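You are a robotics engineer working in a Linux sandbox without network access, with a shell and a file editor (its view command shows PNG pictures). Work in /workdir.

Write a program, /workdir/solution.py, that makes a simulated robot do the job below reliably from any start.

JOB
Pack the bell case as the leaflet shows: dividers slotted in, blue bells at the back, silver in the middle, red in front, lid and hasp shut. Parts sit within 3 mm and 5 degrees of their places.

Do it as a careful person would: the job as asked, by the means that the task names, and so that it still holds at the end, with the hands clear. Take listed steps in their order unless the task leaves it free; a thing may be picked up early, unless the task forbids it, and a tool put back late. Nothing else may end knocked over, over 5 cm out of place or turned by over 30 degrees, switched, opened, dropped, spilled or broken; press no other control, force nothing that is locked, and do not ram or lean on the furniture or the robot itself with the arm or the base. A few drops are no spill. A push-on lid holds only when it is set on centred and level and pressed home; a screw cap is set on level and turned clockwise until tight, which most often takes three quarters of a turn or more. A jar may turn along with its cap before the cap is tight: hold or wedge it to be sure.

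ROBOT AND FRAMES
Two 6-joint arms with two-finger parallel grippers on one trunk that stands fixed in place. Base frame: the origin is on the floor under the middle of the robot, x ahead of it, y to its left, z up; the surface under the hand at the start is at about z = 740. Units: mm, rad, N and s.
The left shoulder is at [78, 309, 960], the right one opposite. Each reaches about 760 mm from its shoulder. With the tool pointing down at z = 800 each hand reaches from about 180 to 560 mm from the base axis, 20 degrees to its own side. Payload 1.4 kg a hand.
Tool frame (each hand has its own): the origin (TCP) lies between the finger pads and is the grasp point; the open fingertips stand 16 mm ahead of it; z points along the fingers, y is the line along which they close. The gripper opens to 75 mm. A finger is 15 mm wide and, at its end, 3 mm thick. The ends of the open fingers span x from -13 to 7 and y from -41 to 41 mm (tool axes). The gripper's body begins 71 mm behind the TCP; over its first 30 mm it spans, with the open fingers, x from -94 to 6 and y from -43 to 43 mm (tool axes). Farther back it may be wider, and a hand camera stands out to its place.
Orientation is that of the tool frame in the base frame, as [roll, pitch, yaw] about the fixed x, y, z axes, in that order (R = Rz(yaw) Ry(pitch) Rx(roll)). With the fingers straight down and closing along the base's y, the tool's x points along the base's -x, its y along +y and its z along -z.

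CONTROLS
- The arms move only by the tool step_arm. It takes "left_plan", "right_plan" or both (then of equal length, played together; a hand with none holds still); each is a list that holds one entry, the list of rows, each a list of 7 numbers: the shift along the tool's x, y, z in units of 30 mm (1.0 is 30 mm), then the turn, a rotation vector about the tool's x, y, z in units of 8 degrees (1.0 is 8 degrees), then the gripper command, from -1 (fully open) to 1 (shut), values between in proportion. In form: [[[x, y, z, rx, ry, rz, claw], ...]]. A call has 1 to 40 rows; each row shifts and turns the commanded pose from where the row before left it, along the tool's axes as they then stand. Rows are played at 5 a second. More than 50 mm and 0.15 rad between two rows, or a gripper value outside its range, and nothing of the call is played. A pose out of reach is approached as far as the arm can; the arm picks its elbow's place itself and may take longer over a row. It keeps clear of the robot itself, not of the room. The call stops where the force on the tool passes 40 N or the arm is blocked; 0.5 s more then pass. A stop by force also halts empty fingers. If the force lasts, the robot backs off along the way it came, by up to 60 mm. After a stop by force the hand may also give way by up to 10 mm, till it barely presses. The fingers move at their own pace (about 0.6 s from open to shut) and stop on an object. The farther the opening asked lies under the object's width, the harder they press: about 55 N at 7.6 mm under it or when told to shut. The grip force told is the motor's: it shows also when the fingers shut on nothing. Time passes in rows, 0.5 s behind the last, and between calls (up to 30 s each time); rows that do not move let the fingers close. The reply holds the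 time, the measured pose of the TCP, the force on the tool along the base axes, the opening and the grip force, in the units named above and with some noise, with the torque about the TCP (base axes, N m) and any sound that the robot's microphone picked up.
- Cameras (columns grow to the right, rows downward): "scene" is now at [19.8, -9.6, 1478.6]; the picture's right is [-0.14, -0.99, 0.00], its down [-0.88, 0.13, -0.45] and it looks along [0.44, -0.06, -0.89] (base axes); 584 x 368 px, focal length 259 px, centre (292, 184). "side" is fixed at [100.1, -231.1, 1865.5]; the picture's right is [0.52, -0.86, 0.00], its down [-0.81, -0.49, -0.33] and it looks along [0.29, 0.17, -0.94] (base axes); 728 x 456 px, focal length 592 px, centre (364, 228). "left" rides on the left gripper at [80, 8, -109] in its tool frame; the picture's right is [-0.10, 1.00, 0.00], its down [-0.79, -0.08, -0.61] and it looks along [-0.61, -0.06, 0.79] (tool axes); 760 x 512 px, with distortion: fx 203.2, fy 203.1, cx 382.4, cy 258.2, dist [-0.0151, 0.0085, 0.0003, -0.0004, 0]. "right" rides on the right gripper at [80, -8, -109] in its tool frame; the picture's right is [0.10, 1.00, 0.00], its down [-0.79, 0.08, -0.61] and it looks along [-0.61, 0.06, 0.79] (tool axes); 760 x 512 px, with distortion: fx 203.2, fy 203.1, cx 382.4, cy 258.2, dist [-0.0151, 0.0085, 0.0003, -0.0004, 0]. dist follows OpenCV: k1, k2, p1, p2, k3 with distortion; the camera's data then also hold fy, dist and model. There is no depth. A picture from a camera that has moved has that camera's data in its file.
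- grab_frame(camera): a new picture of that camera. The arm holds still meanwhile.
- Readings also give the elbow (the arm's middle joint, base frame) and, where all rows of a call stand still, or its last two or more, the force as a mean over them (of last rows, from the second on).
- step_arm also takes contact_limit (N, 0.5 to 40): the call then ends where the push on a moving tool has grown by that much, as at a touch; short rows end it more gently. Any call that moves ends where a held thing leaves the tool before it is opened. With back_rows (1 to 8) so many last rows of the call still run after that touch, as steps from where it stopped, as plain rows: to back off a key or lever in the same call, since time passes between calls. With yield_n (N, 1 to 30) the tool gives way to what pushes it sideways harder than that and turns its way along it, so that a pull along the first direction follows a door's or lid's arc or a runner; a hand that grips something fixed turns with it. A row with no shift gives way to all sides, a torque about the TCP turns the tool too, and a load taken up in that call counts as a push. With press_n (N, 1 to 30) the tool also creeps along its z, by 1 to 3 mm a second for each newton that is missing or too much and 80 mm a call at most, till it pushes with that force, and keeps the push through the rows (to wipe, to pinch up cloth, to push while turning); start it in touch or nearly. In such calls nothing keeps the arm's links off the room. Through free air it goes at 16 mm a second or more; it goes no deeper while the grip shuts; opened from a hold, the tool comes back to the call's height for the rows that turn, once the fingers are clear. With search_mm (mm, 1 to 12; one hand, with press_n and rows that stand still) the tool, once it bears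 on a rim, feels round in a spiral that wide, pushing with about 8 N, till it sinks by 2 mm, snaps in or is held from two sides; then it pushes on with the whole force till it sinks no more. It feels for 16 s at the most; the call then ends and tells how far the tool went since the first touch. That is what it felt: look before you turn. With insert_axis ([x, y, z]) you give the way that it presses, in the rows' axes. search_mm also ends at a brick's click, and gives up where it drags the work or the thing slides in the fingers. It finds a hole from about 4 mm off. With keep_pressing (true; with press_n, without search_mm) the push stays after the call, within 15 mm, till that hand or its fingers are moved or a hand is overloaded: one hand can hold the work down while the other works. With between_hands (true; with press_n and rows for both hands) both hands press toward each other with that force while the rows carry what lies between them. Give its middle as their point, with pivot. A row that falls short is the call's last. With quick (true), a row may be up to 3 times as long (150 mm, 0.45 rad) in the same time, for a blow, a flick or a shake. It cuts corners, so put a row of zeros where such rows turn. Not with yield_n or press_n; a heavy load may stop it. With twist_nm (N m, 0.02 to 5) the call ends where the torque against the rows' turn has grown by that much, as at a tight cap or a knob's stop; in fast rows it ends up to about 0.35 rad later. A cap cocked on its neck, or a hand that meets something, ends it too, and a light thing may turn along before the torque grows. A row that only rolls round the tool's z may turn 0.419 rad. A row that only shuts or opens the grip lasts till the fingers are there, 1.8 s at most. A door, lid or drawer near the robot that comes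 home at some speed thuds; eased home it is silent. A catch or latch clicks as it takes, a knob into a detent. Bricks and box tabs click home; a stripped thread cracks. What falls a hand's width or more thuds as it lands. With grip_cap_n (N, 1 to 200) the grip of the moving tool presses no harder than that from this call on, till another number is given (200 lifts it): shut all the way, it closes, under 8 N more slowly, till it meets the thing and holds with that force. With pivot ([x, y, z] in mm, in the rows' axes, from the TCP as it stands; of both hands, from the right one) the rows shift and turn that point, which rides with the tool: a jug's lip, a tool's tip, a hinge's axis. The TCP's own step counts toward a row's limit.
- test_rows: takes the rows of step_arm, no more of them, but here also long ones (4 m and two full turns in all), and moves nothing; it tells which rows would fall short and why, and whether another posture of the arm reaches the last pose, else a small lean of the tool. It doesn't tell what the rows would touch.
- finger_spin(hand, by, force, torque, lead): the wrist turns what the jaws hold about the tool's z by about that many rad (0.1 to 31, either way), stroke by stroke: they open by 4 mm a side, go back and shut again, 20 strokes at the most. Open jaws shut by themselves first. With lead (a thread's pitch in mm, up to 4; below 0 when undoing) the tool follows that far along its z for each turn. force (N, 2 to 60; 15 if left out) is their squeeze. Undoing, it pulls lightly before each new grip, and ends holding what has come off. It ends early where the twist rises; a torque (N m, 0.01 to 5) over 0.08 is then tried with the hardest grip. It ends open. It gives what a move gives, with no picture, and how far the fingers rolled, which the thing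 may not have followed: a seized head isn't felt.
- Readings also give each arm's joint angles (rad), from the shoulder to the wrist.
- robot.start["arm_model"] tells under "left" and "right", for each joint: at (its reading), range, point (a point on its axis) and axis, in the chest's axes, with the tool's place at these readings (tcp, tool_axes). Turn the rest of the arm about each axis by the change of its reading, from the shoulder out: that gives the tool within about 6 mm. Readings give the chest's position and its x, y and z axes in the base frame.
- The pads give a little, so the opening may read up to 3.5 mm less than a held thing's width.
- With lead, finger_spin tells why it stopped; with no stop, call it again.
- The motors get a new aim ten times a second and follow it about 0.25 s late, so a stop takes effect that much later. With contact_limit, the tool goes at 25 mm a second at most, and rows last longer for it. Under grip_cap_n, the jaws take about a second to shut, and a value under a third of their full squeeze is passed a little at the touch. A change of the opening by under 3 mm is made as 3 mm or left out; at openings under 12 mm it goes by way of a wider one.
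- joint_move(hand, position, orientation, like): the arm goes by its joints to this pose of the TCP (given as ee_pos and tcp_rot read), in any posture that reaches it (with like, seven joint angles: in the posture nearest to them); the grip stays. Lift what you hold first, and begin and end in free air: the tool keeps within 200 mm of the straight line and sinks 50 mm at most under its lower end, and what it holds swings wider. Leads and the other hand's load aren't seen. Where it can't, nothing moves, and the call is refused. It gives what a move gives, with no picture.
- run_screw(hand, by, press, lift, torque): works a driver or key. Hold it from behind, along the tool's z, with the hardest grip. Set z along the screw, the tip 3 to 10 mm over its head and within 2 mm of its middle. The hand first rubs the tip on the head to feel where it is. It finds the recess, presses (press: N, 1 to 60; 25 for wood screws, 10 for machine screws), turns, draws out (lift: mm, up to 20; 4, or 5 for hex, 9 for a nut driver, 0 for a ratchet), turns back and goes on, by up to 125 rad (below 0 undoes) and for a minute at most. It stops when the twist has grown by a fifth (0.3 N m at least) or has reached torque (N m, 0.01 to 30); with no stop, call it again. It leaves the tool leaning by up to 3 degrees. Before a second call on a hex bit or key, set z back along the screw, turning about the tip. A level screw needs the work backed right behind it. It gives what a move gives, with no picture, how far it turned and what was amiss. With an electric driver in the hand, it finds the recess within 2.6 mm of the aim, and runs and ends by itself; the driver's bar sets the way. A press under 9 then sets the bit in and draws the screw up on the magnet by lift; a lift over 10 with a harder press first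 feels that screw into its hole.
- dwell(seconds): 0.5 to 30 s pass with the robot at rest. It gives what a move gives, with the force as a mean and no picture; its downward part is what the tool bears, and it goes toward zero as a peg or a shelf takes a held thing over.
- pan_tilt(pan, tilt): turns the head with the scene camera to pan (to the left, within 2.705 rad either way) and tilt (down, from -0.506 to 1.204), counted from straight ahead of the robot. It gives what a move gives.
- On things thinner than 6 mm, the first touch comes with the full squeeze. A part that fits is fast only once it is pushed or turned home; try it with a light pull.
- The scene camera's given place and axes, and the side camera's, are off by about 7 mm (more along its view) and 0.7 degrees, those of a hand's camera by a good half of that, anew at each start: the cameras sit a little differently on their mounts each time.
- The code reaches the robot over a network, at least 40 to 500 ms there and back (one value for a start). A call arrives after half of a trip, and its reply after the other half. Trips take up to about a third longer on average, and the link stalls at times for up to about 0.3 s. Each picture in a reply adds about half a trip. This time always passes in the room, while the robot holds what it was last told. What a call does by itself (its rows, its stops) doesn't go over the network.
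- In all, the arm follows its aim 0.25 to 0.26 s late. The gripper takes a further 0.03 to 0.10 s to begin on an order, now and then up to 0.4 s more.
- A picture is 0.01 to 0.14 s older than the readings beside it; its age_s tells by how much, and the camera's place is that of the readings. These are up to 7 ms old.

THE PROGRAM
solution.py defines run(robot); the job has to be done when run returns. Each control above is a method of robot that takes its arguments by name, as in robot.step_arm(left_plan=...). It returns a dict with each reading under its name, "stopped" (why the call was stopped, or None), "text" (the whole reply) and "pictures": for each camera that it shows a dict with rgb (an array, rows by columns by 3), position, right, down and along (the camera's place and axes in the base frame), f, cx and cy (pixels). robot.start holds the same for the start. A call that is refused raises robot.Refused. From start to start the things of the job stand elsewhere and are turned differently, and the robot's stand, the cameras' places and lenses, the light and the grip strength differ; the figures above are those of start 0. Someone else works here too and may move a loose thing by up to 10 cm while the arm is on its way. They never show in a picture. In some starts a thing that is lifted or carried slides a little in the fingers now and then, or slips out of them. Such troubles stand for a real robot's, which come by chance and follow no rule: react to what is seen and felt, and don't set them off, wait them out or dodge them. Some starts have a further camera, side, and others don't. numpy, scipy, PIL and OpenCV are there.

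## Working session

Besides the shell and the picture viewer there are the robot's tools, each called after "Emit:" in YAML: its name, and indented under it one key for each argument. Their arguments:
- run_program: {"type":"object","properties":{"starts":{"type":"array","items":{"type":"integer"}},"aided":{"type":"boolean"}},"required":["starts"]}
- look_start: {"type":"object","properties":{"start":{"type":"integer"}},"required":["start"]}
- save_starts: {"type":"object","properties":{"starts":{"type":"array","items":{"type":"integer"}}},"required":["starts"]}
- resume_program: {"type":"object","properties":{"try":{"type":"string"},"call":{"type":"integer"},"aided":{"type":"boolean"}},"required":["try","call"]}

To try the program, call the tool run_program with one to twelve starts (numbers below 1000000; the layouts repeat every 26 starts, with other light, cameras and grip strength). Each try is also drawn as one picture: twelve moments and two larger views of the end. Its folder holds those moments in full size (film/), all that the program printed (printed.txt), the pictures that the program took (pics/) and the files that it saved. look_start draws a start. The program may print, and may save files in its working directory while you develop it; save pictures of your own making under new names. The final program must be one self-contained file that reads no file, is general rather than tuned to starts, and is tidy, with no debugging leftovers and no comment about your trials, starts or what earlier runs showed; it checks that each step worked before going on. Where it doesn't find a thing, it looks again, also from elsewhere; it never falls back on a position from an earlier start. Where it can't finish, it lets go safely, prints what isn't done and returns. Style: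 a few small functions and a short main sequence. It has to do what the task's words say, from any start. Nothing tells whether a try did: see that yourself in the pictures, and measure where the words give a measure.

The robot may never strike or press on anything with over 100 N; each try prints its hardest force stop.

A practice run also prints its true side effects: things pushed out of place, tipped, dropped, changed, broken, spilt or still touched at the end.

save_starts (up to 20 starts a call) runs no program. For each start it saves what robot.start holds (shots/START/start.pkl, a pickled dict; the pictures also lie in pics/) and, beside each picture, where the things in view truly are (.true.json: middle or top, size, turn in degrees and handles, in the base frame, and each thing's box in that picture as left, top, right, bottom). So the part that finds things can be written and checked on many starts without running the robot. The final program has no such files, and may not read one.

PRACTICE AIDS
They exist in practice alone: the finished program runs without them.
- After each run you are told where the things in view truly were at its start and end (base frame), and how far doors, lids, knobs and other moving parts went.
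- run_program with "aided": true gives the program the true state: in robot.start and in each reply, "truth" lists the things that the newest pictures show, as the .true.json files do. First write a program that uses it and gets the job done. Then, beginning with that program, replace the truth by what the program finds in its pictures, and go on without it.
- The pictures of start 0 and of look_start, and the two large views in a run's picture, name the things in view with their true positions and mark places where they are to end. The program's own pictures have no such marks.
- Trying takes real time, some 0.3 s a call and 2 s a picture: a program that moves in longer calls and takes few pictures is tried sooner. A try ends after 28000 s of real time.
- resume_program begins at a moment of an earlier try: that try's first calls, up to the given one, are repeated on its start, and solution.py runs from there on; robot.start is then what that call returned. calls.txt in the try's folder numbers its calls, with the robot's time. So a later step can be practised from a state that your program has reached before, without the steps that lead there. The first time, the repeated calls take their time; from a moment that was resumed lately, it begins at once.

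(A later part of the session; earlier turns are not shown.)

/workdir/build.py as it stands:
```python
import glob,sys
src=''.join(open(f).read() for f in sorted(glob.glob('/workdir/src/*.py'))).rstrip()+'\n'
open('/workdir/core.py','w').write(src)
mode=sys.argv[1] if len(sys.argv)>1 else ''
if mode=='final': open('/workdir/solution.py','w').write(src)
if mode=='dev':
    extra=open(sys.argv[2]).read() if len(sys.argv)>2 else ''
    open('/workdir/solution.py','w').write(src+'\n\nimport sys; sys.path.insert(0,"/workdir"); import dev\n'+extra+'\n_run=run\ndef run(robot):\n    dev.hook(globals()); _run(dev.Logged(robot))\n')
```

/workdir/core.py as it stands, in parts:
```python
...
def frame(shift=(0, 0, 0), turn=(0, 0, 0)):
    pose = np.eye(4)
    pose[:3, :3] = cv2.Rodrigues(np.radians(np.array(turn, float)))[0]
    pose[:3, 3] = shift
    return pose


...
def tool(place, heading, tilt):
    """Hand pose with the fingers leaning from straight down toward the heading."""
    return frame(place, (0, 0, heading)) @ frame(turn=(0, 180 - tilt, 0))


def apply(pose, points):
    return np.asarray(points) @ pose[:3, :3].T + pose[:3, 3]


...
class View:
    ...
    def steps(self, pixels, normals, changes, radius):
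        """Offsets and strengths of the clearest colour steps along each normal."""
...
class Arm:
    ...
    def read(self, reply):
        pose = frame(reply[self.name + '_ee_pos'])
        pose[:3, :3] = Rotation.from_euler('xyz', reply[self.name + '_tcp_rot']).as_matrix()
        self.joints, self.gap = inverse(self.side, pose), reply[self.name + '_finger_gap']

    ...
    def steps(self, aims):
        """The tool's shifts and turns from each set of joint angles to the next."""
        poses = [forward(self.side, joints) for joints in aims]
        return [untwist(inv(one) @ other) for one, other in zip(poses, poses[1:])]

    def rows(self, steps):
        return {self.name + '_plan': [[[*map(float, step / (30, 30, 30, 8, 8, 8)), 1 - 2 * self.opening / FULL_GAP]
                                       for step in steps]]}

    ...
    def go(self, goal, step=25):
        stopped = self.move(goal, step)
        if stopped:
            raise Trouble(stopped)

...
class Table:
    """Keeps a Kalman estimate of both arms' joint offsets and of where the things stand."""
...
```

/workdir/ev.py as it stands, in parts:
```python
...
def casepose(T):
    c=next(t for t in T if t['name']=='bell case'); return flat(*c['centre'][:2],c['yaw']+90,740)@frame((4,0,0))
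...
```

```bash
cd /workdir && awk '$1>=100 && $1<=123' runs/022_start9/notes.txt | grep -v spot | cut -c1-120; ls runs/*/reach.pkl; python3 - <<'E'
import dev,ev,numpy as np,re,glob
from core import *
np.set_printoptions(precision=1,suppress=True,linewidth=200,floatmode='fixed',sign=' ')
for d in sorted(glob.glob('runs/02[02]_*')):
    L=dev.read(d)
    N=[l.split(None,2) for l in open(d+'/notes.txt')]
    for i,(n,w,rest) in enumerate([x for x in N if len(x)==3]):
        if w=='down' and rest.startswith('36'):
            n=int(n); out=[]
            for m in (n-1,n):
                T=L[m][2]['truth']
                try: C=ev.casepose(T)
                except StopIteration: continue
                D=[(apply(inv(C),t['centre']),t) for t in T if t['name'].endswith(' divider')]; D=[x for x in D if abs(x[0][1])<60 and x[0][2]>45]
                if not D: continue
                q,t=D[0]
                e=(q[1],-(abs(q[0])-26.25)*np.sign(q[0]),q[2]-29.6) if t['name'][0]=='l' else (q[0],(abs(q[1])-29.25)*np.sign(q[1]),q[2]-29.6)
                out+= [np.array(e)]
            print(d[-8:],n,t['name'][0],'true hover/down',*out,'belief',rest[3:].strip())
E
```

```text
103 look left case 0.67 [ 1.3  0.3 -0.4  0.1 -0.5 -0.1] 6.04
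103 measure long 0.60 [0.0 0.0 2.5 0.0 0.0 0.0]
103 put long [0.0 0.0 2.5 0.0 0.0 0.0] 1.50
103 plan left 12.62 0 15
103 travel left 1 34.13 15
106 look left rack 0.65 [-1.7  1.1  0.7 -0.2 -0.9 -0.2] 18.19
106 measure short 0.89 [-0.0  0.0  0.0  0.0  0.0 -0.0]
108 look left rack 0.64 [ 0.0  0.6  0.2 -0.2 -0.8  0.1] 10.66
108 measure short 0.87 [-0.0 -0.0  0.0  0.0  0.0 -0.0]
113 grip 1.60 [ 0.2  0.3  0.1  0.0 -0.1 -0.2]
114 travel left 1 12.52 11.84
116 look left case 0.70 [-0.9 -0.6 -0.3  0.2 -0.1  0.1] 2.65
116 measure short 0.49 [-0.2  0.4 -1.1  0.0 -1.0 -0.1]
122 look left case 0.69 [-1.1  0.5 -0.2  0.2 -0.1 -0.2] 3.15
122 hover [1.2 0.7 0.7]
runs/011_start0/reach.pkl
0_start1 38 l true hover/down [-1.5 -0.7 49.4] [-2.6 -2.7 46.4] belief [ 1.0  2.8 46.1  0.0 -0.2  0.1]
0_start1 52 l true hover/down [-2.5  0.3 49.4] [-2.6 -2.7 44.4] belief [-0.5  2.6 44.7  0.9 -0.3  0.2]
0_start1 62 l true hover/down [-2.5  1.3 49.4] [-1.6 -1.7 43.4] belief [-1.0  1.2 43.7  0.7 -0.2  0.2]
0_start1 89 l true hover/down [-0.6 -0.2 51.4] [-0.6 -1.2 46.4] belief [-0.3 -0.1 45.7 -0.2  0.1 -0.1]
0_start1 117 s true hover/down [  0.5   1.2  48.4] [  0.5   0.2  44.4] belief [ 0.1 -1.0 44.4 -0.2 -0.3 -0.2]
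0_start1 141 s true hover/down [-0.5  0.7 50.4] [  0.5   0.7  36.4] belief [ 0.3  0.2 36.0  0.1  0.3 -0.1]
_start21 44 l true hover/down [-1.5 -0.7 46.4] [-0.5  0.3 32.4] belief [-1.6  0.1 35.0 -0.1 -0.2  0.0]
_start21 74 l true hover/down [-0.6 -0.2 50.4] [ 0.4 -0.3 33.4] belief [ 0.3 -0.6 34.9  0.1  0.0  0.1]
_start21 103 s true hover/down [-1.5  0.2 49.4] [-0.5  0.2 35.4] belief [ 1.2  1.1 35.7  0.4  0.0  0.1]
_start21 124 s true hover/down [-0.5  0.7 51.4] [-0.5  0.7 36.4] belief [-0.1  0.4 35.6  0.1 -0.2  0.2]
0_start7 49 l true hover/down [ 0.2 -0.8 49.4] [  1.1   0.3  37.4] belief [-0.8 -0.4 36.7 -0.1 -0.1  0.2]
0_start7 86 l true hover/down [ 0.8 -0.2 48.4] [ 0.8 -0.2 35.4] belief [ 0.0 -1.4 35.0 -0.4  0.2 -0.1]
0_start7 111 s true hover/down [-1.4 -0.7 51.4] [-1.5  0.3 36.4] belief [ 0.4  0.4 35.6  0.0 -0.2  0.0]
0_start7 133 s true hover/down [-0.5 -0.0 51.4] [  0.5   0.0  36.4] belief [ 1.2  0.6 35.5  0.1 -0.3  0.0]
0_start9 50 l true hover/down [  0.5   1.2  45.4] [-0.5  0.3 33.4] belief [ 0.4  0.7 38.2  0.4 -0.0  0.0]
0_start9 92 l true hover/down [-0.6 -0.2 49.4] [-1.6  0.8 36.4] belief [ 0.7  0.2 35.9  0.1  0.1 -0.0]
0_start9 120 s true hover/down [-0.5 -0.8 48.4] [-0.5  0.2 35.4] belief [-1.0  0.1 36.0  0.1 -0.1  0.0]
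0_start9 143 s true hover/down [ 0.5 -1.3 50.4] [-0.5 -0.3 34.4] belief [-1.3 -0.6 34.2  0.1  0.2  0.3]
2_start0 32 l true hover/down [-1.2 -0.7 50.4] [ 0.8 -0.9 34.4] belief [-0.1 -0.9 34.8 -0.2  0.0 -0.1]
2_start0 63 l true hover/down [-0.5 -0.2 48.4] [-1.6 -2.1 44.4] belief [ 2.1  1.1 45.0  0.6 -0.4  0.0]
2_start0 81 l true hover/down [ 0.5 -1.2 49.4] [ 0.5 -0.2 39.4] belief [ 0.1 -0.8 39.9  0.4 -0.3  0.0]
2_start0 112 s true hover/down [  0.0   0.9  46.4] [  1.0   0.8  42.4] belief [ 0.2  0.2 46.2 -0.2 -0.4  0.1]
2_start0 117 s true hover/down [ 1.0 -0.2 47.4] [ 1.0 -0.2 42.4] belief [ 1.0 -0.7 46.3  0.1 -0.5 -0.0]
2_start0 137 s true hover/down [-1.0  1.0 45.4] [  0.0   0.9  42.4] belief [ 1.2  1.2 45.9 -0.1 -0.2 -0.1]
2_start0 164 s true hover/down [-1.9  0.7 50.4] [-1.0 -0.4 33.4] belief [ 0.3  0.5 34.2  0.1 -0.2  0.2]
_start12 51 l true hover/down [ 0.5 -0.8 50.4] [  1.0   1.1  34.4] belief [-0.2 -1.0 36.1 -0.2  0.2  0.1]
_start12 86 l true hover/down [ 2.4 -0.2 48.4] [  0.5   0.3  33.4] belief [ 0.7 -0.5 33.4 -0.1 -0.1 -0.2]
_start12 113 s true hover/down [-0.8  0.6 49.4] [-0.8  0.6 38.4] belief [-0.7 -0.2 37.9 -0.0  0.0  0.1]
_start12 151 s true hover/down [-1.8  0.1 50.4] [-1.6  1.1 35.4] belief [-0.1  0.4 34.9  0.2  0.0  0.0]
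2_start4 43 l true hover/down [  0.4   1.0  48.4] [  1.4   0.9  36.4] belief [-0.1  0.0 37.5 -0.1  0.1 -0.1]
2_start4 74 l true hover/down [-1.2  1.1 50.4] [-0.2  0.9 35.4] belief [-0.4 -0.3 35.0  0.2 -0.2 -0.0]
2_start4 99 s true hover/down [-1.6 -0.3 49.4] [-0.5  0.6 33.4] belief [-0.7 -0.3 33.7 -0.1 -0.0  0.0]
2_start4 122 s true hover/down [-0.3  0.5 53.4] [-1.3  0.6 36.4] belief [-0.7  0.1 33.9  0.2  0.4  0.2]
2_start9 59 l true hover/down [  0.5   1.2  49.4] [-0.5  1.3 37.4] belief [-0.8  0.7 37.1  0.3 -0.0  0.1]
2_start9 97 l true hover/down [-0.6  0.8 50.4] [-0.6 -0.2 39.4] belief [-0.7  1.1 38.9  0.2 -0.1  0.1]
2_start9 132 s true hover/down [-0.5 -0.8 43.4] [ 0.5 -0.8 43.4] belief [ 0.7 -0.1 47.7  0.1 -0.0 -0.1]
2_start9 140 s true hover/down [ 0.5 -0.8 44.4] [ 1.5 -1.8 43.4] belief [ 1.3 -0.3 47.7 -0.1 -0.5  0.0]
2_start9 153 s true hover/down [  0.5   0.2  44.4] [  1.5   0.1  43.4] belief [ 1.0  1.1 47.5 -0.2 -0.4  0.0]
2_start9 174 s true hover/down [ 1.4 -2.8 46.4] [ 2.5 -1.9 43.4] belief [ 2.2  0.7 47.4  0.2 -0.5 -0.0]
2_start9 187 s true hover/down [ 1.5 -0.9 46.4] [-0.5  0.2 31.4] belief [-2.1  0.8 36.1  0.1  0.4 -0.1]
2_start9 228 s true hover/down [-3.5 -1.3 50.4] [-1.5 -0.3 36.4] belief [ 0.8  0.8 36.3 -0.2 -0.6  0.1]
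```

```bash
cd /workdir && python3 - <<'E'
import dev,ev,numpy as np,re,glob
from core import *
np.set_printoptions(precision=1,suppress=True,linewidth=200,floatmode='fixed',sign=' ')
for d in ['runs/022_start9','runs/022_start0','runs/020_start21','runs/020_start9']:
    L=dev.read(d); print(d)
    for name in ('left','right'):
      line=[]
      for i,(n,k,r) in enumerate(L):
        if n!='step_arm': continue
        if r[name+'_finger_gap']<13 and r[name+'_grip_force']>5:
            p=frame(r[name+'_ee_pos']); p[:3,:3]=Rotation.from_euler('xyz',r[name+'_tcp_rot']).as_matrix()
            c=[(norm(np.array(t['centre'])-p[:3,3]),t) for t in r['truth'] if t['name'].endswith((' divider','souvenir bell'))]
            if c:
                dd,t=min(c,key=lambda x:x[0])
                if dd<45:
                    s='%d:%.0f/%d'%(i,t['centre'][2]-p[2,3],t['tilt'])
                    if not line: line.append(t['name'][:5])
                    line.append(s)
        elif line:
            if len(line)>2: print('  ',name[0],' '.join(line[:9]),'..',line[-1])
            line=[]
E
```

```text
runs/022_start9
   l long  31:-16/0 32:-17/0 33:-16/0 34:-19/1 35:-18/2 36:-18/1 38:-19/1 39:-18/1 .. 62:-19/1
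   l long  78:-17/0 79:-17/0 80:-18/1 81:-18/1 83:-18/0 84:-18/0 85:-19/0 86:-19/0 .. 100:-18/0
   l short 113:-18/180 114:-24/178 115:-24/178 117:-25/179 118:-24/179 119:-25/179 120:-24/179 121:-24/179 .. 194:-24/180
   l short 209:-17/180 210:-18/180 211:-18/179 213:-18/180 214:-18/180 215:-18/180 216:-18/180 217:-18/180 .. 231:-19/179
   l blue  241:-40/1 242:-40/1 243:-41/2 244:-30/1 245:-31/1 247:-31/0 249:-31/1 250:-31/1 .. 252:-31/1
   l blue  265:-35/1 266:-35/2 267:-30/0 269:-31/2 271:-31/2 272:-31/2 273:-31/2 274:-30/2 .. 274:-30/2
   l silve 370:-34/1 378:-28/12 .. 378:-28/12
   r blue  325:-31/1 326:-32/1 327:-31/1 328:-32/1 329:-32/1 331:-32/1 333:-32/1 334:-31/1 .. 357:-32/2
runs/022_start0
   l long  23:-17/0 24:-17/0 25:-17/0 26:-17/1 27:-17/1 29:-16/0 30:-16/0 32:-16/0 .. 35:-17/0
   l long  48:-14/0 49:-14/0 50:-15/0 51:-18/1 52:-18/1 54:-18/0 55:-18/0 56:-19/0 .. 84:-18/0
   l short 98:-18/180 99:-18/180 100:-18/179 102:-18/180 103:-18/180 104:-19/180 105:-18/180 106:-18/180 .. 145:-21/179
   l short 155:-16/180 156:-16/180 157:-18/179 159:-18/179 160:-18/179 161:-18/179 162:-18/179 164:-18/180 .. 167:-18/180
   l blue  179:-29/0 180:-29/1 181:-26/1 183:-26/1 185:-26/1 186:-26/1 187:-26/1 188:-26/1 .. 197:-26/1
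runs/020_start21
   l long  27:-16/0 28:-16/0 29:-16/0 30:-19/0 31:-19/0 32:-19/1 34:-18/1 35:-19/1 .. 50:-19/0
   l long  64:-16/1 65:-17/0 66:-16/0 67:-17/1 68:-17/1 69:-16/1 71:-16/0 72:-16/1 .. 77:-16/0
   l short 90:-14/180 91:-14/180 92:-14/179 94:-14/179 95:-15/180 96:-15/179 97:-15/179 98:-15/179 .. 106:-14/180
   l short 116:-16/179 117:-15/179 118:-16/179 120:-16/180 121:-16/180 122:-16/180 124:-15/180 125:-15/180 .. 127:-16/180
   r blue  139:-26/0 140:-26/1 141:-27/1 142:-27/1 143:-27/1 145:-27/2 147:-27/2 148:-26/2 .. 164:-27/2
   r blue  176:-30/1 177:-30/1 178:-29/1 180:-30/1 182:-30/1 183:-29/1 184:-29/1 185:-29/1 .. 185:-29/1
   r blue  198:-28/1 199:-27/1 200:-27/1 202:-28/1 204:-27/1 205:-27/1 206:-27/1 207:-27/1 .. 212:-27/1
   r blue  225:-26/1 226:-27/1 227:-27/1 229:-27/0 231:-26/0 232:-27/0 233:-26/0 234:-27/0 .. 234:-27/0
   r blue  250:-28/1 251:-28/1 252:-27/1 254:-28/1 256:-28/1 257:-27/1 258:-27/1 259:-27/1 .. 282:-28/1
   r blue  294:-28/1 295:-28/1 296:-28/1 298:-27/3 300:-28/3 301:-28/3 302:-27/4 303:-27/4 .. 304:-27/4
   r blue  316:-23/0 317:-23/0 318:-26/1 320:-26/2 322:-26/2 323:-26/2 324:-25/2 325:-26/2 .. 338:-26/2
   r blue  351:-26/0 352:-27/1 353:-26/0 355:-26/2 357:-26/2 358:-26/2 359:-27/2 360:-26/2 .. 362:-26/2
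   r blue  374:-24/0 375:-25/1 376:-25/1 377:-27/0 378:-28/0 380:-27/1 382:-27/1 383:-27/1 .. 411:-28/1
   r blue  425:-26/0 426:-26/1 427:-26/0 429:-26/1 431:-26/2 432:-26/2 433:-25/1 434:-26/1 .. 461:-25/2
   r silve 477:-24/0 478:-24/1 479:-28/1 481:-28/1 483:-28/1 484:-28/1 485:-28/1 486:-28/1 .. 497:-28/1
   r silve 509:-26/0 510:-27/1 511:-28/1 513:-28/1 515:-28/1 516:-28/1 517:-28/1 518:-28/1 .. 524:-28/1
   r silve 536:-23/0 537:-24/1 538:-27/1 540:-26/1 542:-27/1 543:-27/1 544:-26/1 545:-27/1 .. 565:-27/1
   r red s 577:-25/1 578:-25/1 579:-26/1 580:-29/1 581:-29/1 583:-29/1 585:-30/1 586:-29/1 .. 606:-29/2
   r red s 618:-24/0 619:-24/0 620:-27/2 622:-26/1 624:-26/2 625:-26/1 626:-26/1 627:-26/1 .. 636:-27/2
   r red s 649:-27/1 650:-28/1 651:-28/1 653:-27/1 655:-28/1 656:-27/1 657:-28/1 658:-28/1 .. 662:-27/2
   r red s 691:-25/0 692:-25/0 693:-27/1 695:-28/1 697:-27/1 698:-27/1 699:-27/1 701:-28/1 .. 708:-28/1
runs/020_start9
   l long  30:-17/0 31:-17/0 32:-16/0 33:-23/0 34:-23/0 35:-24/0 37:-23/1 38:-24/1 .. 57:-24/0
   l long  77:-16/0 78:-16/1 79:-16/1 80:-18/1 81:-18/1 82:-18/1 84:-18/1 85:-18/1 .. 95:-19/0
   l short 107:-19/180 108:-19/180 109:-20/179 111:-20/180 112:-20/180 113:-20/180 114:-20/180 116:-20/180 .. 123:-20/180
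   l short 134:-17/180 135:-17/180 136:-18/179 138:-18/180 139:-18/180 141:-17/180 143:-18/179 144:-18/180 .. 146:-18/180
   l blue  163:-34/1 164:-34/1 165:-29/1 167:-29/1 169:-29/2 170:-30/1 171:-30/1 172:-30/1 .. 194:-30/2
   l blue  210:-30/1 211:-30/1 212:-29/1 214:-29/1 216:-29/1 217:-28/2 218:-29/1 219:-29/2 .. 241:-29/2
   l blue  253:-28/1 254:-29/1 255:-28/0 257:-28/1 259:-28/1 260:-28/1 261:-28/1 262:-28/1 .. 282:-28/2
   l blue  294:-30/0 295:-30/1 296:-29/0 298:-30/1 300:-29/1 301:-30/1 302:-30/1 303:-29/1 .. 325:-29/2
   l blue  348:-29/0 349:-29/1 350:-29/0 352:-28/1 354:-28/1 355:-29/1 356:-29/1 357:-29/1 .. 383:-29/2
   l blue  397:-28/0 398:-28/1 399:-28/0 401:-28/2 403:-28/2 404:-28/2 405:-28/1 406:-27/1 .. 433:-28/1
   l blue  449:-30/0 450:-30/1 451:-30/1 453:-30/1 455:-30/1 456:-30/1 457:-30/1 458:-30/1 .. 458:-30/1
   l blue  470:-38/1 471:-38/1 472:-38/1 473:-30/1 474:-30/1 476:-29/1 478:-30/1 479:-30/1 .. 481:-30/1
   l blue  495:-36/0 496:-36/1 497:-36/1 498:-31/1 499:-31/1 501:-32/1 503:-31/2 504:-32/2 .. 527:-32/2
   l blue  540:-31/1 541:-32/1 542:-32/1 544:-32/2 546:-32/1 547:-32/2 548:-32/1 549:-31/2 .. 549:-31/2
   l blue  560:-33/0 561:-33/1 562:-33/0 564:-32/2 566:-33/2 567:-32/2 568:-33/2 569:-32/2 .. 569:-32/2
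   l silve 583:-34/0 584:-34/1 585:-28/1 587:-28/1 589:-29/1 590:-28/1 591:-29/1 592:-28/0 .. 600:-29/1
   l silve 612:-34/1 613:-34/1 614:-30/1 616:-30/1 618:-30/2 619:-31/1 620:-30/1 621:-30/1 .. 633:-31/2
   r silve 646:-31/0 647:-32/1 648:-32/1 649:-35/1 650:-35/1 652:-35/0 654:-35/0 655:-34/1 .. 663:-35/1
   r red s 677:-30/0 678:-31/1 679:-35/1 681:-35/1 683:-35/1 684:-36/2 685:-35/1 686:-36/1 .. 693:-36/2
   r red s 705:-32/0 706:-32/1 707:-35/1 709:-35/1 711:-35/1 712:-35/1 713:-35/1 714:-35/1 .. 722:-35/1
   r red s 740:-31/0 741:-31/0 742:-33/1 744:-33/2 746:-33/2 747:-33/2 748:-33/2 749:-33/2 .. 755:-33/2
```

```bash
cd /workdir
cat > x_reach.py <<'E'
import pickle,re
def run(robot):
    table = Table(robot); out=[]
    for arm in table.arms: arm.go(tool((240, 480 * arm.side, 960), 0, 0))
    arm=table.right
    arm.go(tool((420,-200,900),0,25))
    for y,h,t in product((-380,-300,-220,-140,-60,20),(-60,-30,0,30,60,90),(24,32,40)):
        poses=[tool((450,y,900),h,t),tool((450,y,816),h,t)]+[tool((x,y,816),h,t) for x in range(400,199,-10)]
        txt=robot.test_rows(**arm.rows(arm.steps([arm.aim,*map(arm.solve,poses)])))['text']
        out.append((y,h,t,txt))
    pickle.dump(out,open('reach.pkl','wb'))
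E
python3 build.py dev x_reach.py
```

```text
(no output)
```

Emit:
run_program:
  starts: [0]
  aided: true

```text
start 0: the program ran to its end; ended at 15 s after 111 calls; force stops 0; side effects: none; picture: runs/023_start0/film.png
truly, at the start (base frame, mm): bell case middle [443.0, 59.0, 768.0], turned -86.0 degrees; long divider middle [447.0, 333.0, 767.0], turned -101.0 degrees; short divider middle [368.0, 349.0, 767.0], turned -101.0 degrees; long divider middle [407.0, 341.0, 767.0], turned -101.0 degrees; short divider middle [329.0, 357.0, 767.0], turned -101.0 degrees; blue souvenir bell middle [463.0, -222.0, 788.0], turned 93.0 degrees; blue souvenir bell middle [317.0, -305.0, 788.0], turned 93.0 degrees; blue souvenir bell middle [383.0, -151.0, 788.0], turned 93.0 degrees; silver souvenir bell middle [309.0, -156.0, 788.0], turned 93.0 degrees; silver souvenir bell middle [467.0, -297.0, 788.0], turned 93.0 degrees; silver souvenir bell middle [388.0, -226.0, 788.0], turned 93.0 degrees; red souvenir bell middle [403.0, -311.0, 788.0], turned -112.0 degrees; red souvenir bell middle [458.0, -147.0, 788.0], turned 93.0 degrees; red souvenir bell middle [313.0, -231.0, 788.0], turned 93.0 degrees; divider tray middle [388.0, 345.0, 753.0], turned -101.0 degrees; souvenir bell tray middle [388.0, -226.0, 747.0], turned -87.0 degrees
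truly, at the end (base frame, mm): bell case middle [443.0, 59.0, 768.0], turned -86.0 degrees; long divider middle [447.0, 333.0, 767.0], turned -101.0 degrees; short divider middle [368.0, 349.0, 767.0], turned -101.0 degrees; long divider middle [407.0, 341.0, 767.0], turned -101.0 degrees; short divider middle [329.0, 357.0, 767.0], turned -101.0 degrees; blue souvenir bell middle [463.0, -222.0, 788.0], turned 93.0 degrees; blue souvenir bell middle [317.0, -305.0, 788.0], turned 93.0 degrees; blue souvenir bell middle [383.0, -151.0, 788.0], turned 93.0 degrees; silver souvenir bell middle [309.0, -156.0, 788.0], turned 93.0 degrees; silver souvenir bell middle [467.0, -297.0, 788.0], turned 93.0 degrees; silver souvenir bell middle [388.0, -226.0, 788.0], turned 93.0 degrees; red souvenir bell middle [403.0, -311.0, 788.0], turned -112.0 degrees; red souvenir bell middle [458.0, -147.0, 788.0], turned 93.0 degrees; red souvenir bell middle [313.0, -231.0, 788.0], turned 93.0 degrees; souvenir bell tray middle [388.0, -226.0, 747.0], turned -87.0 degrees; bell case leaflet middle [657.0, -352.0, 873.0], turned -91.0 degrees
```

```bash
cd /workdir && wc -l src/* && cat src/10_geometry.py src/20_shapes.py src/30_vision.py
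```

```text
   85 src/10_geometry.py
  141 src/20_shapes.py
  170 src/30_vision.py
  158 src/40_arm.py
  177 src/50_table.py
  372 src/60_job.py
 1103 total
"""Packs the bell case: dividers, bells by colour, lid and hasp.

The head camera finds the case, the divider rack and the bell tray roughly. The hand cameras then
fit edge models to them, which both places them exactly and calibrates the arms. Units are mm and
degrees. A thing's frame stands on the table, with x away from the robot and y to its left.
"""
from itertools import product

import cv2
import numpy as np
from numpy.linalg import inv, norm
from scipy.spatial.transform import Rotation

TABLE = 740.0


class Trouble(Exception):
    """A step did not work out."""


# ---------------------------------------------------------------- geometry

def frame(shift=(0, 0, 0), turn=(0, 0, 0)):
    pose = np.eye(4)
    pose[:3, :3] = cv2.Rodrigues(np.radians(np.array(turn, float)))[0]
    pose[:3, 3] = shift
    return pose


def twist(six):
    return frame(six[:3], six[3:])


def untwist(pose):
    return np.r_[pose[:3, 3], Rotation.from_matrix(pose[:3, :3]).as_rotvec(degrees=True)]


def flat(x, y, heading=0, z=0):
    return frame((x, y, z), (0, 0, heading))


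def up(height):
    return frame((0, 0, height))


def tool(place, heading, tilt):
    """Hand pose with the fingers leaning from straight down toward the heading."""
    return frame(place, (0, 0, heading)) @ frame(turn=(0, 180 - tilt, 0))


def apply(pose, points):
    return np.asarray(points) @ pose[:3, :3].T + pose[:3, 3]


def unit(vectors):
    return vectors / (norm(vectors, axis=-1, keepdims=True) + 1e-9)


def box(low, high, pose=np.eye(4)):
    low, high = np.array(low, float), np.array(high, float)
    return pose @ frame((low + high) / 2), np.abs(high - low) / 2


def placed(pose, boxes):
    return [(pose @ middle, half) for middle, half in boxes]


def hidden(eye, points, boxes):
    """Which points cannot be seen from the eye."""
    blocked = np.zeros(len(points), bool)
    for middle, half in boxes:
        start = apply(inv(middle), eye)
        way = apply(inv(middle), points) - start + 1e-9
        one, other = (0.15 - half - start) / way, (half - 0.15 - start) / way
        enter, leave = np.minimum(one, other).max(1), np.maximum(one, other).min(1)
        blocked |= (enter < leave) & (enter < 1) & (leave > 0)
    return blocked


def clearance(points, boxes):
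    """Least distance from the points to the boxes, below zero inside one."""
    return min([(np.abs(apply(inv(middle), points)) - half).max(-1).min() for middle, half in boxes],
               default=np.inf)


# ---------------------------------------------------------------- shapes
# An edge sample holds its point, its tangent, a side and the change of colour toward that side.

ANY, LIGHTER, GREENER, REDDER = (0, 0, 0), (1, 1, 1), (-1, 3, -1), (2, -1, 0)
CASE_FLOOR, CASE_RIM, TRAY_FLOOR = 8.5, 56.0, 6.0
LONG, SHORT, DIVIDER_HEIGHT = 85.5, 76.5, 42.2
BELL_Z = [0, 2.5, 5, 8, 11, 15, 20, 25, 29, 33, 35.5, 37.3, 38.3, 44, 47, 51, 55, 70, 75.5, 79, 83.6, 84.6]
BELL_R = [20.5, 20.5, 18.8, 17.6, 16.55, 15.4, 14.5, 14.1, 13.5, 11.7, 9.2, 6.4, 5, 4.2, 4.3, 5.3, 6.05, 6.2, 5.3, 6.2, 3.8, 0]
BELL_BOXES = [box((-14, -14, 0), (14, 14, 33)), box((-6, -6, 33), (6, 6, 84))]


def line(start, end, side, change, step=6):
    start, end = np.array(start, float), np.array(end, float)
    count = max(1, int(norm(end - start) / step))
    return np.array([[start + (end - start) * (i + 0.5) / count, unit(end - start), side, change]
                     for i in range(count)])


def ring(half_x, half_y, z, change, step=6):
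    """A level rectangle, with the change of colour toward its outside."""
    return np.concatenate([edge for s in (1, -1) for edge in (
        line((-half_x, s * half_y, z), (half_x, s * half_y, z), (0, s, 0), change, step),
        line((s * half_x, -half_y, z), (s * half_x, half_y, z), (s, 0, 0), change, step))])


def walls(half_x, half_y, height, thick):
    return [wall for s in (1, -1) for wall in (
        box((-half_x, s * half_y, 0), (half_x, s * (half_y - thick), height)),
        box((s * half_x, -half_y, 0), (s * (half_x - thick), half_y, height)))]


def moved(pose, edges):
    out = edges.copy()
    out[:, :3] = edges[:, :3] @ pose[:3, :3].T
    out[:, 0] += pose[:3, 3]
    return out


def lid_pose(angle):
    """The lid's frame in the case's; shut, it lies on the middle of the rim."""
    return frame((88, 0, CASE_RIM), (0, angle, 0)) @ frame((-88, 0, 0))


def hasp_pose(lid, angle):
    """The hasp's frame in the case's; shut, it hangs straight down from its pivot."""
    return lid_pose(lid) @ frame((-87.2, 0, 12.2), (0, angle, 0))


def hasp_shape(_):
    edges = [line((-1, y, -2), (-1, y, -46), (0, y, 0), ANY, 2) for y in (12.9, -12.9)]
    return np.concatenate(edges + [line((x, -13, -46), (x, 13, -46), (0, 0, -1), ANY, 2) for x in (0, -7.3)]), []


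def shut_case_shape():
    edges = [ring(85.5, 94.5, 0, LIGHTER), ring(85.5, 94.5, 103.6, ANY)]
    edges += [line((x, y, 0), (x, y, 103.6), (x, y, 0), ANY) for x, y in product((85.5, -85.5), (94.5, -94.5))]
    return np.concatenate(edges), [box((-85.5, -94.5, 0), (85.5, 94.5, 103.6))]


def case_shape():
    edges = [ring(85.5, 94.5, CASE_RIM, ANY), ring(78, 87, CASE_RIM, GREENER), ring(78, 87, 7.8, (-1, -1, -1), 9),
             ring(85.4, 94.4, 0, LIGHTER), moved(lid_pose(100), ring(85.5, 94.5, 0, LIGHTER))]
    edges += [line((-85.5, s * 94.5, 0), (-85.5, s * 94.5, CASE_RIM), (-1, s, 0), LIGHTER) for s in (1, -1)]
    boxes = walls(85.4, 94.4, CASE_RIM, 7.4)
    for quarter, (slot, wall) in enumerate([(26.25, 87), (29.25, 78)] * 2):
        turn = flat(0, 0, 90 * quarter)
        for x, s in product((slot, -slot), (1, -1)):
            boxes.append(box((x + s * 1.8, wall - 5.4, 0), (x + s * 5.8, wall, 54), turn))
            edges += [moved(turn, line((x + s * off, wall - 5.4, 10), (x + s * off, wall - 5.4, 46), (s * side, 0, 0),
                                       GREENER, 9)) for off, side in ((1.8, 1), (5.8, -1))]
    return np.concatenate(edges), boxes


def rack_shape():
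    edges = [ring(90, 99.8, 13.3, ANY), ring(90, 99.8, 0, LIGHTER), ring(85.4, 95.2, 13.3, REDDER)]
    return np.concatenate(edges), walls(90, 99.8, 13.3, 4.6)


def tray_shape():
    edges = [ring(119.8, 119.8, 13.6, (-1, 0, 1)), ring(119.8, 119.8, 0, LIGHTER), ring(115.3, 115.3, 13.6, (1, 0, -1)),
             ring(115.3, 115.3, TRAY_FLOOR, (-1, -1, -1))]
    return np.concatenate(edges), walls(119.8, 119.8, 13.6, 4.5)


def divider_shape(half):
    """A divider lies along x, with the origin in the middle of its lower edge."""
    top = DIVIDER_HEIGHT
    edges = [line((3 - half, s * 1.25, top), (half - 3, s * 1.25, top), (0, -s, 0), REDDER) for s in (1, -1)]
    for e, s in product((1, -1), (1, -1)):
        edges.append(line((e * half, s * 1.25, 3), (e * half, s * 1.25, top - 3), (-e, -s, 0), REDDER))
    return np.concatenate(edges), [box((-half, -1.25, 0), (half, 1.25, top))]


def bell_outline(eye):
    """The silhouette and the bright rings of an upright bell at the origin."""
    def surface(z, angle):
        z, angle = np.broadcast_arrays(z, angle + np.arctan2(eye[1], eye[0]))
        outward = np.c_[np.cos(angle), np.sin(angle), 0 * angle]
        return outward * np.interp(z, BELL_Z, BELL_R)[:, None] + np.outer(z, (0, 0, 1)), outward

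    z = np.r_[1:33:2.0, 33:38, 39:78:2.5, 78:84.7:0.5]
    slope = np.gradient(np.interp(z, BELL_Z, BELL_R), z)
    cosine = (np.interp(z, BELL_Z, BELL_R) + slope * (eye[2] - z)) / np.hypot(*eye[:2])
    z, slope, cosine = (value[np.abs(cosine) < 1] for value in (z, slope, cosine))
    edges = []
    for sign in (1, -1):
        points, outward = surface(z, sign * np.arccos(cosine))
        sides = outward - np.outer(slope, (0, 0, 1))
        edges.append(np.stack([points, unit(np.cross(sides, eye - points)), sides, 0 * points], 1))
    arcs = [(0, 0, np.linspace(-3, 3, 36))] + [(z + side, -side, np.linspace(-1.1, 1.1, 8))
                                               for z in (13, 27.8) for side in (1, -1)]
    for z, side, angles in arcs:
        points, outward = surface(z, angles)
        edges.append(np.stack([points, np.cross(outward, (0, 0, 1)), 0 * points + (0, 0, side) if side else outward,
                               0 * points + (abs(side), abs(side), 0)], 1))
    edges = np.concatenate(edges)
    rays = edges[:, :1] + unit(eye - edges[:, :1]) * np.arange(0, 90, 1.5)[:, None]
    return edges[(norm(rays[..., :2], axis=-1) > np.interp(rays[..., 2], BELL_Z, BELL_R, 0, 0) - 0.15).all(1)]


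def finger_edges(gap, side):
    """Edges of the open gripper in its tool frame; the two hands are mirror images."""
    chains = [(-1, (-1, 1, 1), (-15.8, 0, 3.9), (-53.9, -2.55, -38.1)),
              (1, (-1, -1, 1), (-15.2, 0, 3.9), (-44.6, 1.93, -28.1)),
              (-1, (0, -1, 0), (5.4, -3.75, 8.9), (5.55, -7.4, -12.1), (5.8, -22.9, -50.1)),
              (1, (0, 1, 0), (5.4, 3.75, 8.9), (5.55, 7.4, -12.1), (5.55, 21.6, -46.1)),
              (1, (0, 1, 0), (3.7, 24.6, -54.1), (3.45, 24.8, -65.1)),
              (-1, (0, -1, 0), (6.1, -24.2, -62.6), (-26.9, -24, -62.8)),
              (1, (0, 0, 1), (6.1, -12, -64.2), (6.1, -30, -64.2)),
              (0, (0, 0, 1), (-0.9, -25, -70.8), (-0.9, -3, -70.8))]
    edges = np.concatenate([moved(frame((0, finger * gap / 2, 0)), line(start, end, outside, LIGHTER, 2))
                            for finger, outside, *points in chains for start, end in zip(points, points[1:])])
    return moved(np.diag([1.0, side, 1, 1]), edges)


def hand_boxes(gap):
    """What the gripper hides from its own camera."""
    return [box((-150, -gap / 2 - wide, -200), (9, gap / 2 + wide, front))
            for wide, front in ((7, 19), (16, -12), (28, -32))]


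# ---------------------------------------------------------------- vision

GAMMA = 2.2


def sample(image, pixels):
    """An image's values at a two-dimensional array of pixels."""
    return cv2.remap(image, np.float32(pixels), None, cv2.INTER_LINEAR, borderMode=cv2.BORDER_REPLICATE)


class View:
    """A picture with its camera's pose and lens."""

    def __init__(self, picture):
        self.light = cv2.GaussianBlur(np.asarray(picture['rgb'], np.float32) ** GAMMA, (0, 0), 0.6)
        self.image = self.light ** (1 / GAMMA)
        self.focal = np.array([picture['f'], picture.get('fy', picture['f'])])
        self.centre = np.array([picture['cx'], picture['cy']]) - 0.5
        self.dist = picture.get('dist', np.zeros(5))
        self.pose = frame(picture['position'])
        self.pose[:3, :3] = Rotation.from_matrix(np.c_[picture['right'], picture['down'], picture['along']]).as_matrix()

    def pixels(self, points):
        local = apply(inv(self.pose), points)
        x, y = (local[..., i] / np.maximum(local[..., 2], 1) for i in (0, 1))
        k1, k2, p1, p2, _ = self.dist
        r = np.minimum(x * x + y * y, 6)
        bulge = 1 + k1 * r + k2 * r * r
        return np.stack([x * bulge + 2 * p1 * x * y + p2 * (r + 2 * x * x),
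                         y * bulge + 2 * p2 * x * y + p1 * (r + 2 * y * y)], -1) * self.focal + self.centre

    def colours(self, pixels):
        return sample(self.image, pixels)

    def shows(self, points, blocks=()):
        pixels = self.pixels(points)
        inside = ((pixels > 3) & (pixels < np.array(self.image.shape[1::-1]) - 4)).all(1)
        return inside & ~hidden(self.pose[:3, 3], points, blocks)

    def across(self, edges):
        """Pixels of edge samples, and their normals toward the named side."""
        pixels = self.pixels(edges[:, 0])
        normals = unit(self.pixels(edges[:, 0] + 0.5 * edges[:, 1]) - pixels)[:, ::-1] * (1, -1)
        toward = ((self.pixels(edges[:, 0] + 0.5 * edges[:, 2]) - pixels) * normals).sum(1)
        return pixels, normals * np.where(toward < 0, -1, 1)[:, None]

    def steps(self, pixels, normals, changes, radius):
        """Offsets and strengths of the clearest colour steps along each normal."""
        offsets = np.arange(-radius - 1, radius + 1.01, 0.5)
        rays = pixels[:, None] + offsets[:, None] * normals[:, None]
        light = sum(sample(self.light, rays + k * normals[:, None, ::-1] * (1, -1)) for k in (-1.5, 0, 1.5)) / 3
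        profile = light ** (1 / GAMMA)
        rise = (profile[:, 2:] - profile[:, :-2])[:, 1:-1]
        size = norm(light[:, 2:] - light[:, :-2], axis=2)
        before, here, after = size[:, :-2], size[:, 1:-1], size[:, 2:]
        where = offsets[2:-2] + 0.25 * np.clip((before - after) / np.minimum(before - 2 * here + after, -1e-6), -1, 1)
        peak = (here >= before) & (here > after) & ((rise * changes[:, None]).sum(2) >= 0)
        contrast = (norm(rise, axis=2) / (profile[:, 2:-2].mean(2) + 40)) ** 2
        strength = peak * contrast / (contrast + 0.12 ** 2)
        best = np.argsort(-strength, 1)[:, :3 + int(radius) // 5]
        return np.take_along_axis(where, best, 1), np.take_along_axis(strength, best, 1)


def fit(view, shape, pose_at, size, blocks, starts=150):
    """Lays a shape's edges onto the picture; returns the best x and how well it matches (0 to 1).

    pose_at(x) is the shape's pose for `size` unknowns x, each expected to be about 0 +- 1.
    shape(eye) gives its edges and boxes; blocks are other boxes that hide it.
    """
    x, chance = np.zeros(size), np.random.default_rng(0)
    for scatter, count, widths in ((1, starts, (4, 3, 3, 2, 2, 1.5, 1.5, 1, 1, 0.7)),
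                                   (0.2, starts // 5 + 1, (2, 2, 1.5, 1, 1, 0.7)), (0, 1, (1, 0.7, 0.7, 0.7))):
        pose = pose_at(x)
        local, own = shape(apply(inv(pose), view.pose[:3, 3]))
        local = local[view.shows(apply(pose, local[:, 0]), placed(pose, own) + list(blocks))]
        if len(local) < 8:
            return x, 0.0
        pixels, normals = view.across(moved(pose, local))
        slopes = np.stack([((view.pixels(apply(pose_at(x + 0.01 * e), local[:, 0])) - pixels) * normals).sum(1) / 0.01
                           for e in np.eye(size)], 1)
        radius = min(55, 4 + 3 * scatter * np.percentile(norm(slopes, axis=1), 75))
        where, strength = view.steps(pixels, normals, local[:, 3], radius)
        where = where + (slopes @ x)[:, None]
        squares = (slopes[:, :, None] * slopes[:, None]).reshape(len(slopes), -1)
        tries = x + scatter * chance.normal(size=(count, size)) * (np.arange(count) > 0)[:, None]
        for width in widths:
            weights = strength * np.exp(-0.5 * ((where - (tries @ slopes.T)[..., None]) / width) ** 2)
            aims, weights = where[np.arange(len(where)), weights.argmax(2)], weights.max(2)
            tries = np.linalg.solve((weights @ squares).reshape(count, size, size) + np.eye(size),
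                                    ((weights * aims) @ slopes)[..., None])[..., 0]
        best = (weights.sum(1) - 0.5 * (tries ** 2).sum(1)).argmax()
        x = tries[best]
    return x, weights[best].mean()


def grid(x, y, reach_x, reach_y, step, z=TABLE):
    return np.array(list(product(x + np.arange(-reach_x, reach_x + 1, step),
                                 y + np.arange(-reach_y, reach_y + 1, step), [z])), float)


def peaks(found, apart, count):
    """The best of some rows (score, x, y, ...) that lie apart from each other."""
    found, best = np.array(found), []
    while len(found) and len(best) < count:
        best.append(found[found[:, 0].argmax()])
        found = found[norm(found[:, 1:3] - best[-1][1:3], axis=1) > apart]
    return best


def table_cues(view):
    """Maps, from 0 to 1, of the colours that mark each thing, judged against the table's own colour."""
    wood = np.median(view.colours(view.pixels(grid(500, 130, 200, 430, 10)[None]))[0], 0)
    red, green, blue = np.log((view.image + 8) / (wood + 8)).transpose(2, 0, 1)
    felt = (green - red > 0.2) & (blue - green < 0.12) & (green < -0.2)
    lining = (red - green > 0.25) & (blue - green > 0.1)
    rim = cv2.morphologyEx(red - blue, cv2.MORPH_TOPHAT, np.ones((5, 5))) * (cv2.blur(green, (7, 7)) > -0.6)
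    return {'rack': cv2.morphologyEx(np.float32(felt), cv2.MORPH_CLOSE, np.ones((11, 11))),
            'case': np.float32(0.6 * ((red - green > 0.1) & (green < -0.3)) + 0.4 * lining),
            'tray': cv2.dilate(np.clip(rim / 0.12, 0, 1), np.ones((2, 2)))}


def search_table(view, cue, marks, surround):
    """Some (x, y, heading) at which many marks fall on the cue and few of their surround."""
    cue = cv2.GaussianBlur(cue, (0, 0), 1)

    def match(places, headings):
        scores = [sample(cue, view.pixels(places[:, None] + apply(flat(0, 0, heading), points))).mean(1) * weight
                  for heading in headings for points, weight in ((marks, 1), (surround, -0.7))]
        scores = np.add(scores[::2], scores[1::2])
        return np.c_[scores.max(0), places[:, :2], headings[scores.argmax(0)]]

    return [max(map(tuple, match(grid(x, y, 14, 14, 2), heading + np.arange(-8, 9))))[1:]
            for score, x, y, heading in peaks(match(grid(420, 70, 220, 530, 10), np.arange(-56, 57, 8)), 50, 4)
            if score > 0.2]


def search_bells(view, stand, reach, blocks):
    """Likely places of upright bells, best first; stand(x, y) is the pose of a bell that stands there."""
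    light = view.image.mean(2, keepdims=True) + 40
    dx, dy = (cv2.Sobel(view.image, cv2.CV_32F, *order) / 4 / light for order in ((1, 0), (0, 1)))
    xx, xy, yy = (dx * dx).sum(2), (dx * dy).sum(2), (dy * dy).sum(2)
    grain = np.dstack([xx - yy, 2 * xy]) / (xx + yy + 0.1 ** 2)[..., None]
    shifts, found = grid(0, 0, 9, 9, 1.5, 0), []
    for x, y, _ in grid(0, 0, reach, reach, 20):
        pose = stand(x, y)
        if not view.shows(apply(pose, [(0, 0, 10), (0, 0, 75)]), blocks).all():
            continue
        edges = moved(pose, bell_outline(apply(inv(pose), view.pose[:3, 3])))
        u, v = view.across(edges)[1].T
        pixels = view.pixels(edges[:, 0] + shifts[:, None] @ pose[:3, :3].T)
        scores = (cv2.remap(grain, np.float32(pixels), None, cv2.INTER_LINEAR) * np.c_[u * u - v * v, 2 * u * v]).sum(2)
        found.append((scores.mean(1).max(), *shifts[scores.mean(1).argmax(), :2] + (x, y)))
    return peaks(found, 36, 12)


def bell_colour(view, pose, felt):
    """The colour of the skirt on the side that faces the camera, judged against points on the felt."""
    def blueness(points):
        red, _, blue = np.log(view.colours(view.pixels(np.array([points])))[0] + 8).T
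        return blue - red

    eye = apply(inv(pose), view.pose[:3, 3])
    angles = np.arctan2(eye[1], eye[0]) + np.linspace(-1, 1, 9)
    skirt = apply(pose, [np.r_[np.interp(z, BELL_Z, BELL_R) * np.array([np.cos(a), np.sin(a)]), z]
                         for z in np.r_[3:10:2, 17:26:2, 31, 33] for a in angles])
    low, high = np.percentile(blueness(skirt), (15, 85)) - np.median(blueness(felt))
    note('colour', low, high)
    return 'silver' if max(high, -low) < 0.35 else 'blue' if high > -low else 'red'
```

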